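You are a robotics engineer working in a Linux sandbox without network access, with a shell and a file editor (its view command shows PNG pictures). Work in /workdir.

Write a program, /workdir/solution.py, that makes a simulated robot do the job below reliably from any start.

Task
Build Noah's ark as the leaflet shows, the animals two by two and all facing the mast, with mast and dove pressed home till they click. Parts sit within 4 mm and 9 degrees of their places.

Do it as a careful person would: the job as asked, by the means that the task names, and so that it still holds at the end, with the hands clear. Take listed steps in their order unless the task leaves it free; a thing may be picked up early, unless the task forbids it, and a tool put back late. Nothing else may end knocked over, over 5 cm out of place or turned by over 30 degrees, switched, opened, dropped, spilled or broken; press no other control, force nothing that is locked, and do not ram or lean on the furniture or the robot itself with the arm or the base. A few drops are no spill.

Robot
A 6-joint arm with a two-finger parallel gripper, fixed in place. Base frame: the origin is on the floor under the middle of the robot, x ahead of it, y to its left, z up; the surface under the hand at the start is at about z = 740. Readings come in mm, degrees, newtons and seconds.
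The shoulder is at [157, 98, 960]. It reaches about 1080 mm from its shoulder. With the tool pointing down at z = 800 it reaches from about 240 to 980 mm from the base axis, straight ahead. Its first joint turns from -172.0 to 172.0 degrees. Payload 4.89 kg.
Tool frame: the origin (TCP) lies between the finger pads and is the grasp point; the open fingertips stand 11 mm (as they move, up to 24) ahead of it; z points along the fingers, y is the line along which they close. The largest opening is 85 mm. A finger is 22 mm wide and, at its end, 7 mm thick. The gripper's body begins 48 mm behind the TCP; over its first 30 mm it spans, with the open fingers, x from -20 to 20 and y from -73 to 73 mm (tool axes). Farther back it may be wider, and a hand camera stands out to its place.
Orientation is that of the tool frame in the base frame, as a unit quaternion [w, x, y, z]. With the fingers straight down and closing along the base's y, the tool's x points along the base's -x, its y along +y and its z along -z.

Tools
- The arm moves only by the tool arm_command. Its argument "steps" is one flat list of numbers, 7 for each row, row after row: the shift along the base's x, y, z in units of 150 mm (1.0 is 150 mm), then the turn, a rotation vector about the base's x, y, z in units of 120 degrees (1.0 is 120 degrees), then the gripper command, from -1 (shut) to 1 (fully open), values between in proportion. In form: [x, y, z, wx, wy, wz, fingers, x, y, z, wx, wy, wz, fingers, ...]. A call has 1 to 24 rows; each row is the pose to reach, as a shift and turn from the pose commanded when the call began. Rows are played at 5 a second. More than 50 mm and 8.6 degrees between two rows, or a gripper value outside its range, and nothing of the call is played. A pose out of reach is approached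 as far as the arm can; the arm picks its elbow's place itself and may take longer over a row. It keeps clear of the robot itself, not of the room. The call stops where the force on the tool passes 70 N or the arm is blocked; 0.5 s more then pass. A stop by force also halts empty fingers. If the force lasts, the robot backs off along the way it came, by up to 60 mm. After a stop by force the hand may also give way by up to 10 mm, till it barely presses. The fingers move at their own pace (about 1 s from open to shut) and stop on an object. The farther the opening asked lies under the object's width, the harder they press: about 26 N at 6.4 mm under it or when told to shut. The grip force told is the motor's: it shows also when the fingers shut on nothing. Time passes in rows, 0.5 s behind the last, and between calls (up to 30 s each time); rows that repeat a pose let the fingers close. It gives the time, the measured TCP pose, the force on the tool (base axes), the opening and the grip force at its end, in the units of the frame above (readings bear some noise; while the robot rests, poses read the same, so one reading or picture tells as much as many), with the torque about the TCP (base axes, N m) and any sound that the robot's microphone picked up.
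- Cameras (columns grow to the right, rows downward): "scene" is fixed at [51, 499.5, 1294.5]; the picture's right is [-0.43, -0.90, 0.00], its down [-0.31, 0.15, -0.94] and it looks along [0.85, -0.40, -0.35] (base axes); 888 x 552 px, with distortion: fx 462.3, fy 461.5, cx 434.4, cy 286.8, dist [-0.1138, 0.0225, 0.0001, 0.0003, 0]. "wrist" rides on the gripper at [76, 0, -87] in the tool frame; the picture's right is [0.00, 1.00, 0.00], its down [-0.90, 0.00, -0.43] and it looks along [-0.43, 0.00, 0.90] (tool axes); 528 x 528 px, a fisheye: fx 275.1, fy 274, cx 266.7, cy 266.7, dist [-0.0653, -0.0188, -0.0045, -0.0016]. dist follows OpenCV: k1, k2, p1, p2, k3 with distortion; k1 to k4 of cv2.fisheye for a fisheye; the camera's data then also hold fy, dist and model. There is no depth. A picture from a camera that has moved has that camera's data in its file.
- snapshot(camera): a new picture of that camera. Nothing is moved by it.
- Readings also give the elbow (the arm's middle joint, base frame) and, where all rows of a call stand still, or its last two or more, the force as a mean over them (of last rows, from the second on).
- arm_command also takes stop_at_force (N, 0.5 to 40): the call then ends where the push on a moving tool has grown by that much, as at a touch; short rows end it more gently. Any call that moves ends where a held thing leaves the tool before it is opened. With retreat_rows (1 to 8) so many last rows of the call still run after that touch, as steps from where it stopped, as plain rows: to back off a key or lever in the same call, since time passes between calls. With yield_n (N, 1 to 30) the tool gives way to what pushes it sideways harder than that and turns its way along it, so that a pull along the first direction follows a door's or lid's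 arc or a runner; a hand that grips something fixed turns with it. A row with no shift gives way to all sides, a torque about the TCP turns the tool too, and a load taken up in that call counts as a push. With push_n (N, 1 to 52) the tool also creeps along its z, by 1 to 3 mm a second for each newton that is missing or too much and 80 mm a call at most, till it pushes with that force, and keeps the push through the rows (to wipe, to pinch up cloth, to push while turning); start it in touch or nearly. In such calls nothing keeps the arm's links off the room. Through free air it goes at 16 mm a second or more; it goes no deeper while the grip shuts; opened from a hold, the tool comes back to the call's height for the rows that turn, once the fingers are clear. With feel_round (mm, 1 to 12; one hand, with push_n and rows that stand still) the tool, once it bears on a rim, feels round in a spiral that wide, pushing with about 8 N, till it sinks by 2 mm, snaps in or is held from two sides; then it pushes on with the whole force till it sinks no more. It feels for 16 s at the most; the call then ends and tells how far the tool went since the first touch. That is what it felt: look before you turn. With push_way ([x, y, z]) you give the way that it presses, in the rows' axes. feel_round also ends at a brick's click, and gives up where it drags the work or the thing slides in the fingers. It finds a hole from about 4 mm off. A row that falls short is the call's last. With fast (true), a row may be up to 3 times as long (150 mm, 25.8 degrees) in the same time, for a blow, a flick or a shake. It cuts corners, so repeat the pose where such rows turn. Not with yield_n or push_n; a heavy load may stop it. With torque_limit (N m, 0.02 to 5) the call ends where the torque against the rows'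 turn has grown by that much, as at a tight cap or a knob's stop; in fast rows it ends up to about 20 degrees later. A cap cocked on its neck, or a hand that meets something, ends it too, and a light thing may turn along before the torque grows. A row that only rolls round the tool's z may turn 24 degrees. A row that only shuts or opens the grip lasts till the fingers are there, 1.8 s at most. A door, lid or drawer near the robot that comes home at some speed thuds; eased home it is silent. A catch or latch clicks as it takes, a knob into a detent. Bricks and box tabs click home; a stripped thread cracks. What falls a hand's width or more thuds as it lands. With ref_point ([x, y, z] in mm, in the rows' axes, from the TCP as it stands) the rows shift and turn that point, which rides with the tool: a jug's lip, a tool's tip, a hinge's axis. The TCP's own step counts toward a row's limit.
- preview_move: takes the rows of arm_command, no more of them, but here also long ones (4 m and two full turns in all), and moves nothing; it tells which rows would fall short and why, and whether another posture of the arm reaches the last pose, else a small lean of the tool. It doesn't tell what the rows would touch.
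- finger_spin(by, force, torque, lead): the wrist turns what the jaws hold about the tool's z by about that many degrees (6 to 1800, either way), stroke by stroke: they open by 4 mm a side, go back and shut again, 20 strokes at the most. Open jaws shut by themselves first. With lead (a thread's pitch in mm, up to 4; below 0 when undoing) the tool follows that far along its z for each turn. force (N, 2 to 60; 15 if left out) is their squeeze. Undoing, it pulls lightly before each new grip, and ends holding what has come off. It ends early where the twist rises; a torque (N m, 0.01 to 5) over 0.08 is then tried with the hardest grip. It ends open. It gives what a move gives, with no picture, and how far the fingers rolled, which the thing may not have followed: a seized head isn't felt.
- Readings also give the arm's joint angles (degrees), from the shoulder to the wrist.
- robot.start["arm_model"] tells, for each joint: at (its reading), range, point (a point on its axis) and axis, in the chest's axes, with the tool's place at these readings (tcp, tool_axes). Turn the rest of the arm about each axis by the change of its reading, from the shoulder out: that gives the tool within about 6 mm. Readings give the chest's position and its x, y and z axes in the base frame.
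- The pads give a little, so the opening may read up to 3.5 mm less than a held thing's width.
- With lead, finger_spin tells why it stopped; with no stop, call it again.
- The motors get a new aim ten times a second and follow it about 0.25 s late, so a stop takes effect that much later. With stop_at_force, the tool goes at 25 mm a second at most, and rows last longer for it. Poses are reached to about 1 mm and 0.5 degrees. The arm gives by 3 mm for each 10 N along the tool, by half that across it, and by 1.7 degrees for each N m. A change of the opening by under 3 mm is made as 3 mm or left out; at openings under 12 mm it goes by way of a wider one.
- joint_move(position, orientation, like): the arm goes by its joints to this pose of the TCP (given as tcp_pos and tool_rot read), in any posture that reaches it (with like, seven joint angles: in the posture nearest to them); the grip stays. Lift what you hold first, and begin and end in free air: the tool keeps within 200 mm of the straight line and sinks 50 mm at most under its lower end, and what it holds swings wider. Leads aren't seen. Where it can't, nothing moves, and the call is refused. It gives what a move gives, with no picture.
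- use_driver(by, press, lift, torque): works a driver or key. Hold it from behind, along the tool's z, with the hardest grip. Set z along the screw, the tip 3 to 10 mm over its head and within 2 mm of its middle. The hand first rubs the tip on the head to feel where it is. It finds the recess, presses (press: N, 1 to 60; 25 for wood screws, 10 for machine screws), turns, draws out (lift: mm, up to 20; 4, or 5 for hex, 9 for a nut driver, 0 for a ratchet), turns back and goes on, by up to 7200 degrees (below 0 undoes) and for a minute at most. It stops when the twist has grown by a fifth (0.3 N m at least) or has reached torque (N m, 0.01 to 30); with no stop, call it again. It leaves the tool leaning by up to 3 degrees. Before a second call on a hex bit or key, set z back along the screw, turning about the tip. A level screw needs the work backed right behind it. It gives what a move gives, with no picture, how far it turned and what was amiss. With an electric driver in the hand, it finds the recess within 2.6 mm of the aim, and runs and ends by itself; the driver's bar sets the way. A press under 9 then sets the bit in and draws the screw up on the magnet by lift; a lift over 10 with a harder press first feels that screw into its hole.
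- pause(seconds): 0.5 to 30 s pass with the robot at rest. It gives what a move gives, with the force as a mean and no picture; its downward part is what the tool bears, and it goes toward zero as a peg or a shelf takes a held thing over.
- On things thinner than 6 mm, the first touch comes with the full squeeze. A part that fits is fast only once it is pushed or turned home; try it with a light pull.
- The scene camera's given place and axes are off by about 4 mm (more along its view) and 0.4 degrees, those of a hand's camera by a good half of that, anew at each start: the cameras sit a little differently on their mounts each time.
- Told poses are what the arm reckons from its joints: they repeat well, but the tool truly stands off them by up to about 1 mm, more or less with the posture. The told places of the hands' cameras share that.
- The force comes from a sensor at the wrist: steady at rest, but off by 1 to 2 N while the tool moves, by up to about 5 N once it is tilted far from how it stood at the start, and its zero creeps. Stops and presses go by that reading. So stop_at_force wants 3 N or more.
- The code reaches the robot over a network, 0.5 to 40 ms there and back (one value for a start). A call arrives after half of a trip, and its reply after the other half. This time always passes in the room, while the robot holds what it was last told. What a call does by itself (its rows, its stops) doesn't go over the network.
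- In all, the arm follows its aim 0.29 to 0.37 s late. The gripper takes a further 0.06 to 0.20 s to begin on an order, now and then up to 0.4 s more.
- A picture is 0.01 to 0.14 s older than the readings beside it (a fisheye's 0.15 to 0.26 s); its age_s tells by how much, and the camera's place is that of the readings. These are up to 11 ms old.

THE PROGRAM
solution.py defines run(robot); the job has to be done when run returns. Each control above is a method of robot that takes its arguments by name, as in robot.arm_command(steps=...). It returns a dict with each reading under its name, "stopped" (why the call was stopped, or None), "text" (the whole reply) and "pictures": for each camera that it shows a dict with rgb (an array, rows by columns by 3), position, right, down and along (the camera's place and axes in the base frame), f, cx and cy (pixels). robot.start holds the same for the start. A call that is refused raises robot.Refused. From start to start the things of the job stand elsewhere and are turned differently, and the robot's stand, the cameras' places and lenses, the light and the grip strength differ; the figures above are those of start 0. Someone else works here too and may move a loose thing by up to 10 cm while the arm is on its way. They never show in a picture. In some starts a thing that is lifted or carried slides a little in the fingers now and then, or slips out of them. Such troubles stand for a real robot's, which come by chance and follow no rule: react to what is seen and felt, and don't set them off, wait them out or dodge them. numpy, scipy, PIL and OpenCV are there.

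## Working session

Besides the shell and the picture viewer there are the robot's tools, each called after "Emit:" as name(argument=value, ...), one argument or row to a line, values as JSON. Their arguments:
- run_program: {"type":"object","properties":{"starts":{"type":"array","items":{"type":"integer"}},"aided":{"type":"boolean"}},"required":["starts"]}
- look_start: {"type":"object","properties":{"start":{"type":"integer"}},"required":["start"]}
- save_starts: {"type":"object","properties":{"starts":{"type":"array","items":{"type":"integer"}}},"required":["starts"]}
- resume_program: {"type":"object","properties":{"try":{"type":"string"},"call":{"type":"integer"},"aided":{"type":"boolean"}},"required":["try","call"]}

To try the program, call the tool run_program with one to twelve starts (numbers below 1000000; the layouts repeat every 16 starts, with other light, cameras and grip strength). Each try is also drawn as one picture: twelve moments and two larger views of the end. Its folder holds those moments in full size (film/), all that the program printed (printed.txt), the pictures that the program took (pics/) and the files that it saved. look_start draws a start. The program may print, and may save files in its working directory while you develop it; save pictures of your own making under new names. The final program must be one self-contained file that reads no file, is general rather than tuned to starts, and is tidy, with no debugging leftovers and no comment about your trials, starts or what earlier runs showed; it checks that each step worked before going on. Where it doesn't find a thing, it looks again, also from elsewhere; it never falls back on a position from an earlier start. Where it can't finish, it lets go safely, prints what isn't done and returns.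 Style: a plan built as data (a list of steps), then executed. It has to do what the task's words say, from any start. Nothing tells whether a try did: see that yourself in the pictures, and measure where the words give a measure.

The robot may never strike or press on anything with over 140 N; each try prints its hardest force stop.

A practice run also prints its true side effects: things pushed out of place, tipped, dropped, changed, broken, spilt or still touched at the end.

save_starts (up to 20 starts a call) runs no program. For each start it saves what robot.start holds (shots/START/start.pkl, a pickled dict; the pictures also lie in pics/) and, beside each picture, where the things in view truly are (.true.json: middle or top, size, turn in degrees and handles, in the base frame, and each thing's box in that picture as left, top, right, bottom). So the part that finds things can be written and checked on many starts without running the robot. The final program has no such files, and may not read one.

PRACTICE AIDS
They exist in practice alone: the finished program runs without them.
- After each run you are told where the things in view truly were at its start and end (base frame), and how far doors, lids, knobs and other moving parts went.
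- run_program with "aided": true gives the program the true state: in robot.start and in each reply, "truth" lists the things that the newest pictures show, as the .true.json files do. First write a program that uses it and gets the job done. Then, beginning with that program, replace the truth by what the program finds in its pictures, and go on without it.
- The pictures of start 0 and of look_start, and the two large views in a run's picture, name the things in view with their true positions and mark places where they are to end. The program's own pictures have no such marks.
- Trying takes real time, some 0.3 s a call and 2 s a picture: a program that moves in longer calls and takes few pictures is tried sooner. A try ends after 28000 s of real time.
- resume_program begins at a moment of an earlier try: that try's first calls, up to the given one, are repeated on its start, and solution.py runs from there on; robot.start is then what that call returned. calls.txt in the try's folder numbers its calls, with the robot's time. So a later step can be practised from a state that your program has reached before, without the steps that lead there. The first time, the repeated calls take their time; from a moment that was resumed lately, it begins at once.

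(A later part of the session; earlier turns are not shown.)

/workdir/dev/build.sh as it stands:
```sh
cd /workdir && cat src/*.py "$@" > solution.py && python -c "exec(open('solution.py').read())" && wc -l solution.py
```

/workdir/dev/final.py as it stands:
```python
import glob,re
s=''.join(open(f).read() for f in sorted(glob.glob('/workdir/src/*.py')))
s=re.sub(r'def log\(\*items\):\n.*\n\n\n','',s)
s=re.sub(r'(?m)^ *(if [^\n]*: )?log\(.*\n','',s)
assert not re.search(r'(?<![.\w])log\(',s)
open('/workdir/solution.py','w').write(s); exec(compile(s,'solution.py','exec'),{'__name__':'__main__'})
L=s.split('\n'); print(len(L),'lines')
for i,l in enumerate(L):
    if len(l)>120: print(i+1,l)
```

View /workdir/v/a.jpg

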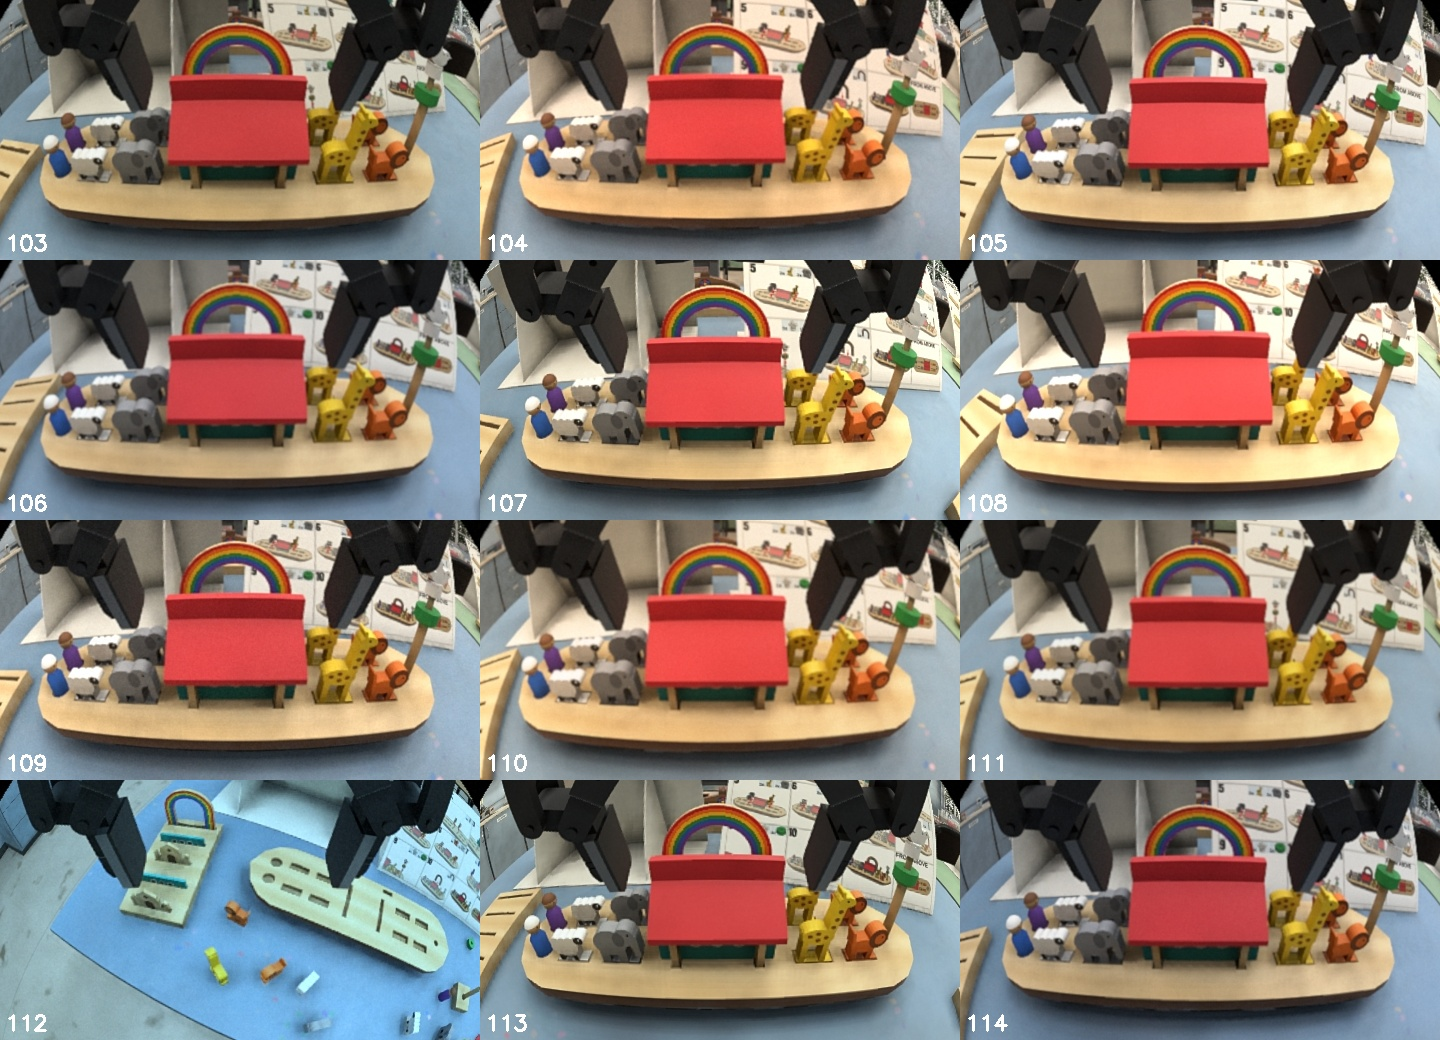

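```bash
cd /workdir && sh dev/build.sh dev/tail.py && wc -l solution.py
```

```text
2178 solution.py
2178 solution.py
```

Emit:
run_program(
  starts=[112,1056,1169,1122,1133,1183],
  aided=false,
)

```text
start 112: the program ran to its end; ended at 931 s after 491 calls; force stops 0; side effects: none; picture: runs/046_start112/film.png
truly, at the start (base frame, mm): ark hull middle [752.0, 91.0, 763.0], turned -89.0 degrees; cabin gable middle [595.0, 451.0, 782.0], turned -79.0 degrees; cabin wall middle [649.0, 462.0, 764.0], turned -79.0 degrees; cabin gable middle [703.0, 472.0, 782.0], turned -79.0 degrees; cabin wall middle [757.0, 483.0, 764.0], turned -79.0 degrees; cabin roof middle [556.0, -389.0, 766.0], turned 134.0 degrees; wooden sheep middle [584.0, -84.0, 760.0], turned 16.0 degrees; wooden giraffe middle [540.0, 286.0, 782.0], turned 58.0 degrees; wooden lion middle [647.0, 301.0, 764.0], turned 85.0 degrees; wooden elephant middle [521.0, 103.0, 764.0], turned 125.0 degrees; wooden lion middle [576.0, 206.0, 764.0], turned 149.0 degrees; wooden elephant middle [586.0, -192.0, 764.0], turned 160.0 degrees; wooden sheep middle [580.0, 145.0, 760.0], turned 157.0 degrees; wooden giraffe middle [571.0, -258.0, 782.0], turned 119.0 degrees; blue peg doll middle [498.0, -81.0, 767.0], turned 165.0 degrees; purple peg doll middle [670.0, -170.0, 767.0], turned 169.0 degrees
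truly, at the end (base frame, mm): ark hull middle [751.0, 91.0, 763.0], turned -89.0 degrees; cabin gable middle [752.0, 55.0, 813.0], turned 1.0 degrees; cabin wall middle [777.0, 92.0, 805.0], turned -89.0 degrees; cabin gable middle [750.0, 127.0, 813.0], turned 1.0 degrees; cabin wall middle [725.0, 91.0, 805.0], turned -89.0 degrees; cabin roof middle [751.0, 90.0, 843.0], turned -89.0 degrees; wooden sheep middle [775.0, 231.0, 796.0], turned -89.0 degrees; wooden giraffe middle [780.0, 1.0, 818.0], turned -89.0 degrees; wooden lion middle [781.0, -49.0, 800.0], turned -89.0 degrees; wooden elephant middle [777.0, 178.0, 800.0], turned -89.0 degrees; wooden lion middle [727.0, -50.0, 800.0], turned -89.0 degrees; wooden elephant middle [723.0, 178.0, 800.0], turned -89.0 degrees; wooden sheep middle [722.0, 231.0, 796.0], turned -89.0 degrees; wooden giraffe middle [726.0, 0.0, 818.0], turned -89.0 degrees; blue peg doll middle [726.0, 277.0, 803.0], turned -88.0 degrees; purple peg doll middle [769.0, 278.0, 803.0], turned -88.0 degrees
giraffe: it is not in the fingers
elephant: it is not in the fingers
ring: it is not where it was seen
The ark is built.

start 1056: the program ran to its end; ended at 946 s after 508 calls; force stops 0; side effects: none; picture: runs/046_start1056/film.png
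truly, at the start (base frame, mm): ark hull middle [752.0, 91.0, 763.0], turned -89.0 degrees; cabin gable middle [595.0, 451.0, 782.0], turned -79.0 degrees; cabin wall middle [649.0, 462.0, 764.0], turned -79.0 degrees; cabin gable middle [703.0, 472.0, 782.0], turned -79.0 degrees; cabin wall middle [757.0, 483.0, 764.0], turned -79.0 degrees; cabin roof middle [556.0, -389.0, 766.0], turned 134.0 degrees; wooden sheep middle [584.0, -84.0, 760.0], turned 16.0 degrees; wooden giraffe middle [540.0, 286.0, 782.0], turned 58.0 degrees; wooden lion middle [646.0, 302.0, 764.0], turned 85.0 degrees; wooden elephant middle [521.0, 104.0, 764.0], turned 125.0 degrees; wooden lion middle [576.0, 206.0, 764.0], turned 149.0 degrees; wooden elephant middle [587.0, -192.0, 764.0], turned 160.0 degrees; wooden sheep middle [580.0, 145.0, 760.0], turned 157.0 degrees; wooden giraffe middle [572.0, -258.0, 782.0], turned 119.0 degrees; blue peg doll middle [498.0, -81.0, 767.0], turned 165.0 degrees; purple peg doll middle [670.0, -170.0, 767.0], turned 169.0 degrees
truly, at the end (base frame, mm): ark hull middle [751.0, 91.0, 763.0], turned -89.0 degrees; cabin gable middle [752.0, 55.0, 813.0], turned 1.0 degrees; cabin wall middle [776.0, 93.0, 805.0], turned -89.0 degrees; cabin gable middle [750.0, 127.0, 813.0], turned 1.0 degrees; cabin wall middle [725.0, 91.0, 805.0], turned -89.0 degrees; cabin roof middle [751.0, 91.0, 843.0], turned -89.0 degrees; wooden sheep middle [721.0, 230.0, 796.0], turned -89.0 degrees; wooden giraffe middle [725.0, 1.0, 818.0], turned -89.0 degrees; wooden lion middle [726.0, -50.0, 800.0], turned -89.0 degrees; wooden elephant middle [722.0, 178.0, 800.0], turned -89.0 degrees; wooden lion middle [780.0, -49.0, 800.0], turned -89.0 degrees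; wooden elephant middle [776.0, 179.0, 800.0], turned -89.0 degrees; wooden sheep middle [775.0, 232.0, 796.0], turned -89.0 degrees; wooden giraffe middle [779.0, 2.0, 818.0], turned -89.0 degrees; blue peg doll middle [725.0, 278.0, 803.0], turned -86.0 degrees; purple peg doll middle [768.0, 278.0, 803.0], turned -89.0 degrees
giraffe: it is not in the fingers
The ark is built.

start 1169: the program ran to its end; ended at 808 s after 463 calls; force stops 0; side effects: none; picture: runs/046_start1169/film.png
truly, at the start (base frame, mm): ark hull middle [767.0, 189.0, 763.0], turned -41.0 degrees; cabin gable middle [420.0, 387.0, 782.0], turned -42.0 degrees; cabin wall middle [458.0, 428.0, 764.0], turned -42.0 degrees; cabin gable middle [495.0, 468.0, 782.0], turned -42.0 degrees; cabin wall middle [532.0, 509.0, 764.0], turned -42.0 degrees; cabin roof middle [1090.0, -67.0, 766.0], turned -55.0 degrees; wooden sheep middle [562.0, 152.0, 760.0], turned 94.0 degrees; wooden giraffe middle [708.0, 422.0, 782.0], turned 172.0 degrees; wooden lion middle [681.0, 79.0, 764.0], turned 20.0 degrees; wooden elephant middle [619.0, 15.0, 764.0], turned -28.0 degrees; wooden lion middle [790.0, -66.0, 764.0], turned -106.0 degrees; wooden elephant middle [497.0, 280.0, 764.0], turned -84.0 degrees; wooden sheep middle [616.0, 84.0, 760.0], turned -123.0 degrees; wooden giraffe middle [536.0, 82.0, 782.0], turned 104.0 degrees; blue peg doll middle [721.0, -85.0, 767.0], turned -43.0 degrees; purple peg doll middle [841.0, -129.0, 767.0], turned 12.0 degrees
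truly, at the end (base frame, mm): ark hull middle [767.0, 189.0, 763.0], turned -41.0 degrees; cabin wall middle [784.0, 209.0, 805.0], turned -41.0 degrees; cabin gable middle [740.0, 212.0, 813.0], turned 50.0 degrees; cabin wall middle [750.0, 169.0, 805.0], turned -40.0 degrees; cabin roof middle [767.0, 189.0, 843.0], turned 140.0 degrees; wooden sheep middle [678.0, 300.0, 796.0], turned -41.0 degrees; wooden giraffe middle [818.0, 110.0, 818.0], turned -41.0 degrees; wooden lion middle [892.0, 118.0, 800.0], turned -41.0 degrees; wooden elephant middle [684.0, 225.0, 800.0], turned -41.0 degrees; wooden lion middle [857.0, 77.0, 800.0], turned -40.0 degrees; wooden elephant middle [718.0, 267.0, 800.0], turned -41.0 degrees; wooden sheep middle [643.0, 259.0, 796.0], turned -40.0 degrees; wooden giraffe middle [853.0, 151.0, 818.0], turned -41.0 degrees; blue peg doll middle [611.0, 294.0, 803.0], turned -39.0 degrees; purple peg doll middle [638.0, 327.0, 803.0], turned -40.0 degrees; lookout ring middle [909.0, 67.0, 866.0], turned -92.0 degrees
ring: the fingers missed it
The ark is built.

start 1122: the program ran to its end; ended at 877 s after 484 calls; force stops 0; side effects: none; picture: runs/046_start1122/film.png
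truly, at the start (base frame, mm): ark hull middle [654.0, 338.0, 763.0], turned -43.0 degrees; cabin gable middle [272.0, 429.0, 782.0], turned -30.0 degrees; cabin wall middle [299.0, 477.0, 764.0], turned -30.0 degrees; cabin gable middle [327.0, 525.0, 782.0], turned -30.0 degrees; cabin wall middle [354.0, 573.0, 764.0], turned -30.0 degrees; cabin roof middle [887.0, 108.0, 766.0], turned 77.0 degrees; wooden sheep middle [420.0, 232.0, 760.0], turned -30.0 degrees; wooden giraffe middle [509.0, 594.0, 782.0], turned 116.0 degrees; wooden lion middle [371.0, 299.0, 764.0], turned -179.0 degrees; wooden elephant middle [373.0, 363.0, 764.0], turned 47.0 degrees; wooden lion middle [454.0, 370.0, 764.0], turned -104.0 degrees; wooden elephant middle [461.0, 275.0, 764.0], turned -137.0 degrees; wooden sheep middle [589.0, 40.0, 760.0], turned -133.0 degrees; wooden giraffe middle [534.0, 155.0, 782.0], turned -115.0 degrees; blue peg doll middle [659.0, 145.0, 767.0], turned -115.0 degrees; purple peg doll middle [643.0, 58.0, 767.0], turned -175.0 degrees
truly, at the end (base frame, mm): ark hull middle [653.0, 338.0, 763.0], turned -43.0 degrees; cabin wall middle [670.0, 357.0, 805.0], turned -43.0 degrees; cabin gable middle [627.0, 363.0, 813.0], turned 47.0 degrees; cabin wall middle [636.0, 319.0, 805.0], turned -43.0 degrees; cabin roof middle [654.0, 337.0, 843.0], turned -43.0 degrees; wooden sheep middle [533.0, 414.0, 796.0], turned -44.0 degrees; wooden giraffe middle [738.0, 296.0, 818.0], turned -43.0 degrees; wooden lion middle [738.0, 221.0, 800.0], turned -44.0 degrees; wooden elephant middle [609.0, 417.0, 800.0], turned -43.0 degrees; wooden lion middle [774.0, 261.0, 800.0], turned -43.0 degrees; wooden elephant middle [571.0, 378.0, 800.0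], turned -43.0 degrees; wooden sheep middle [570.0, 453.0, 796.0], turned -44.0 degrees; wooden giraffe middle [701.0, 256.0, 818.0], turned -43.0 degrees; blue peg doll middle [503.0, 451.0, 803.0], turned -43.0 degrees; purple peg doll middle [532.0, 482.0, 803.0], turned -42.0 degrees; lookout ring middle [789.0, 209.0, 866.0], turned -93.0 degrees
lion: it is not in the fingers
The ark is built.

start 1133: the program ran to its end; ended at 754 s after 425 calls; force stops 0; side effects: none; picture: runs/046_start1133/film.png
truly, at the start (base frame, mm): ark hull middle [792.0, 399.0, 763.0], turned -46.0 degrees; cabin gable middle [386.0, 537.0, 782.0], turned -47.0 degrees; cabin wall middle [426.0, 574.0, 764.0], turned -47.0 degrees; cabin gable middle [466.0, 612.0, 782.0], turned -47.0 degrees; cabin wall middle [506.0, 649.0, 764.0], turned -47.0 degrees; cabin roof middle [1102.0, 58.0, 766.0], turned 5.0 degrees; wooden sheep middle [566.0, 267.0, 760.0], turned -54.0 degrees; wooden giraffe middle [626.0, 332.0, 782.0], turned -108.0 degrees; wooden lion middle [757.0, 258.0, 764.0], turned -60.0 degrees; wooden elephant middle [707.0, 141.0, 764.0], turned 137.0 degrees; wooden lion middle [651.0, 216.0, 764.0], turned 98.0 degrees; wooden elephant middle [687.0, 268.0, 764.0], turned 34.0 degrees; wooden sheep middle [591.0, 445.0, 760.0], turned 113.0 degrees; wooden giraffe middle [815.0, 82.0, 782.0], turned -24.0 degrees; blue peg doll middle [959.0, 184.0, 767.0], turned -171.0 degrees; purple peg doll middle [914.0, 103.0, 767.0], turned 0.0 degrees
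truly, at the end (base frame, mm): ark hull middle [792.0, 399.0, 763.0], turned -46.0 degrees; cabin wall middle [810.0, 417.0, 805.0], turned -46.0 degrees; cabin gable middle [767.0, 425.0, 813.0], turned 44.0 degrees; cabin wall middle [773.0, 381.0, 805.0], turned -46.0 degrees; cabin roof middle [792.0, 399.0, 843.0], turned -46.0 degrees; wooden sheep middle [675.0, 481.0, 796.0], turned -47.0 degrees; wooden giraffe middle [835.0, 315.0, 818.0], turned -46.0 degrees; wooden lion middle [909.0, 316.0, 800.0], turned -46.0 degrees; wooden elephant middle [712.0, 443.0, 800.0], turned -46.0 degrees; wooden lion middle [870.0, 278.0, 800.0], turned -46.0 degrees; wooden elephant middle [751.0, 481.0, 800.0], turned -46.0 degrees; wooden sheep middle [715.0, 518.0, 796.0], turned -47.0 degrees; wooden giraffe middle [874.0, 352.0, 818.0], turned -46.0 degrees; blue peg doll middle [647.0, 520.0, 803.0], turned -45.0 degrees; purple peg doll middle [677.0, 549.0, 803.0], turned -49.0 degrees; lookout ring middle [921.0, 264.0, 866.0], turned 160.0 degrees
The ark is built.

start 1183: the program ran to its end; ended at 792 s after 448 calls; force stops 0; side effects: none; picture: runs/046_start1183/film.png
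truly, at the start (base frame, mm): ark hull middle [665.0, 361.0, 763.0], turned -46.0 degrees; cabin gable middle [293.0, 458.0, 782.0], turned -29.0 degrees; cabin wall middle [320.0, 506.0, 764.0], turned -29.0 degrees; cabin gable middle [347.0, 554.0, 782.0], turned -29.0 degrees; cabin wall middle [373.0, 602.0, 764.0], turned -29.0 degrees; cabin roof middle [974.0, 100.0, 766.0], turned -8.0 degrees; wooden sheep middle [422.0, 436.0, 760.0], turned -96.0 degrees; wooden giraffe middle [665.0, 536.0, 782.0], turned 53.0 degrees; wooden lion middle [521.0, 220.0, 764.0], turned 172.0 degrees; wooden elephant middle [561.0, 244.0, 764.0], turned 145.0 degrees; wooden lion middle [677.0, 167.0, 764.0], turned -126.0 degrees; wooden elephant middle [751.0, -54.0, 764.0], turned 111.0 degrees; wooden sheep middle [651.0, 99.0, 760.0], turned 35.0 degrees; wooden giraffe middle [852.0, 150.0, 782.0], turned -57.0 degrees; blue peg doll middle [802.0, 121.0, 767.0], turned -66.0 degrees; purple peg doll middle [776.0, 63.0, 767.0], turned 102.0 degrees
truly, at the end (base frame, mm): ark hull middle [664.0, 361.0, 763.0], turned -46.0 degrees; cabin gable middle [689.0, 336.0, 813.0], turned 44.0 degrees; cabin wall middle [683.0, 380.0, 805.0], turned -46.0 degrees; cabin gable middle [640.0, 387.0, 813.0], turned 44.0 degrees; cabin wall middle [646.0, 343.0, 805.0], turned -46.0 degrees; cabin roof middle [665.0, 361.0, 843.0], turned 134.0 degrees; wooden sheep middle [548.0, 444.0, 796.0], turned -46.0 degrees; wooden giraffe middle [708.0, 277.0, 818.0], turned -46.0 degrees; wooden lion middle [742.0, 241.0, 800.0], turned -46.0 degrees; wooden elephant middle [623.0, 443.0, 800.0], turned -46.0 degrees; wooden lion middle [781.0, 278.0, 800.0], turned -46.0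 degrees; wooden elephant middle [584.0, 405.0, 800.0], turned -46.0 degrees; wooden sheep middle [587.0, 480.0, 796.0], turned -46.0 degrees; wooden giraffe middle [746.0, 315.0, 818.0], turned -46.0 degrees; blue peg doll middle [520.0, 481.0, 803.0], turned -44.0 degrees; purple peg doll middle [550.0, 510.0, 803.0], turned -47.0 degrees
The ark is built.
```

```bash
cd /workdir && ls runs/046_start1169 | grep -v "^v[0-9]"; cat dev/dr.py | head -20; for s in 1169 112; do f=$(ls runs/046_start$s/log* 2>/dev/null | head -1); echo == $s $f; grep -n "ring" $f | cut -c1-170 | head -30; done
```

```text
calls.txt
film
film.png
log.txt
pics
printed.txt
solution.py
# per-episode digest of a run's logs: only episodes with troubles; successful recoveries are one line
import sys,glob,re
def short(l):
    l=re.sub(r'(-?\d+\.\d+)',lambda m:(str(round(float(m[1]))) if abs(float(m[1]))>=3 else ('%.2g'%(float(m[1])+0.0))),l)
    l=l.replace(', ',',').replace('-0,','0,').replace('-0]','0]')
    m=re.match(r'(.*) t \S+ grasp \S+ (\S+) (\S+) (\S+) (\S+) (True|False)',l)
    if m: l=f"{m[1].split('#')[0]}:w{m[2]}c{m[3]}->"+('SEAT' if m[6]=='True' else m[4]+m[5])
    l=re.sub(r'(#\d+ )(#\d+ )+',r'\1.. ',l)
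    return ' '.join(l.split())
good=bad=0
for f in sorted(glob.glob(f'/workdir/runs/{sys.argv[1]}*/log.txt')):
    print('==',f.split('/')[-2]); ep=[]; ok=[]
    L=open(f).read().split('\n'); L=L[next((i for i,l in enumerate(L) if ' t ' in l),0):]
    def flush(done):
        global good,bad
        tr=[l for l in ep if '!!' in l]
        if tr and done and len(tr)==1 and len(sys.argv)<3: ok.append(tr[0].split('!! ')[1].split(':')[0]+('' if any('DROPPED' in l for l in ep) else '*')); good+=1
        elif tr:
            good+=done; bad+=not done
            out=[]
== 1169 runs/046_start1169/log.txt
17:  found ring [966.98, -263.93, 748.02] -0.68 [-0.0, 0.0, 1.0] 0.97
205:ring t 658.1 grasp [-2.84, 0.0, 28.93] 31 1.5 [909.33, 67.44, 857.97] [-0.0, 0.0, 1.0] True
206:#78    refit ring [0.4, -0.08, 0.0] [-0.0, -0.0, -0.0] 0.98
208:LOST ring [967.38, -264.01, 748.02]
209:!! ring: the fingers missed it
211:  found ring [1037.11, -285.37, 748.01] 1.58 [-0.0, -0.0, 1.0] 1.02
212:ring t 687.9 grasp [-5.58, 1.49, 29.59] 31 3.12 [909.33, 67.44, 857.97] [-0.0, 0.0, 1.0] True
213:#82    refit ring [-1.12, -0.48, 0.0] [0.0, -0.0, -0.0] 0.99
218:#84    refit ring [-0.55, -0.23, 0.0] [0.15, -0.24, 0.0] 1.0
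219:   placed ring [-0.58, -0.25, 0.0] 0.38
== 112 runs/046_start112/log.txt
17:  found ring [848.09, -273.56, 748.01] -1.75 [-0.0, 0.0, 1.0] 0.97
221:ring t 795.6 grasp [-0.0, 0.0, 27.16] 31 0.0 [756.17, -96.6, 858.02] [0.0, -0.0, 1.0] True
222:#82    outlined ring 0.01
223:LOST ring [848.09, -273.56, 748.01]
224:!! ring: it is not where it was seen
225:#83 #84 #85   found ring [875.49, -181.12, 748.02] -0.5 [0.0, -0.0, 1.0] 1.02
226:ring t 819.1 grasp [-0.0, 0.0, 27.16] 31 0.0 [756.17, -96.6, 858.02] [0.0, -0.0, 1.0] True
227:#86    refit ring [0.2, -0.1, 0.0] [0.0, -0.0, 0.0] 0.99
232:#88    refit ring [0.54, 0.22, 0.0] [-0.04, -0.55, -0.0] 1.0
233:   placed ring [0.47, 0.22, 0.0] 0.56
```

```bash
cd /workdir && python dev/final.py && cp solution.py dev/final_047.py && cp -r src dev/src_047 && awk 'length>120' solution.py | wc -l && grep -n "truth\|imwrite\|pickle\|log(\"\|log(f\|open(\"" solution.py | head; grep -n "print(" solution.py; head -16 solution.py; tail -22 solution.py
```

```text
2124 lines
0
2086:                    print(f"{step.part}: {trouble}")
2099:                print(f"{step.part}: it is out of place")
2106:            print(f"{step.part}: a catch has let go")
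2121:        print(f"Stopped: {trouble}")
2123:    print("Not in place: " + ", ".join(undone) if undone else "The ark is built.")
"""Builds the toy ark of the leaflet.

Every part has a small 3D model. The wrist camera is calibrated on the hull, the parts are found by colour and
outline, and their poses are fitted to the edges in the pictures: on the table, in the fingers and on the deck.
PLAN lists the leaflet's steps; Builder carries them out and checks each one. Units: mm, degrees, newtons.
"""
from collections import Counter
from contextlib import suppress
from dataclasses import dataclass
from functools import cached_property, lru_cache, partial
from itertools import chain, islice, product
from operator import attrgetter, itemgetter

import cv2
import numpy as np
from scipy.spatial import ConvexHull, cKDTree
    def inspect(self):
        """Looks the ark over; steps whose parts are not in place, or not held fast, count as undone again."""
        self.review(self.views_from(self.stations(INSPECTION)))
        for step in [step for step in PLAN if step in self.done and step.catches > self.arm.catches][-1:]:
            print(f"{step.part}: a catch has let go")
            del self.done[step]


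def run(robot):
    builder = Builder(robot)
    try:
        builder.survey()
        for _ in range(ROUNDS):
            builder.work_through()
            builder.inspect()
            if len(builder.done) == len(PLAN):
                break
        builder.reach(*builder.stations(PARKED))
    except Trouble as trouble:
        print(f"Stopped: {trouble}")
    undone = [step.part for step in PLAN if step not in builder.done]
    print("Not in place: " + ", ".join(undone) if undone else "The ark is built.")
```

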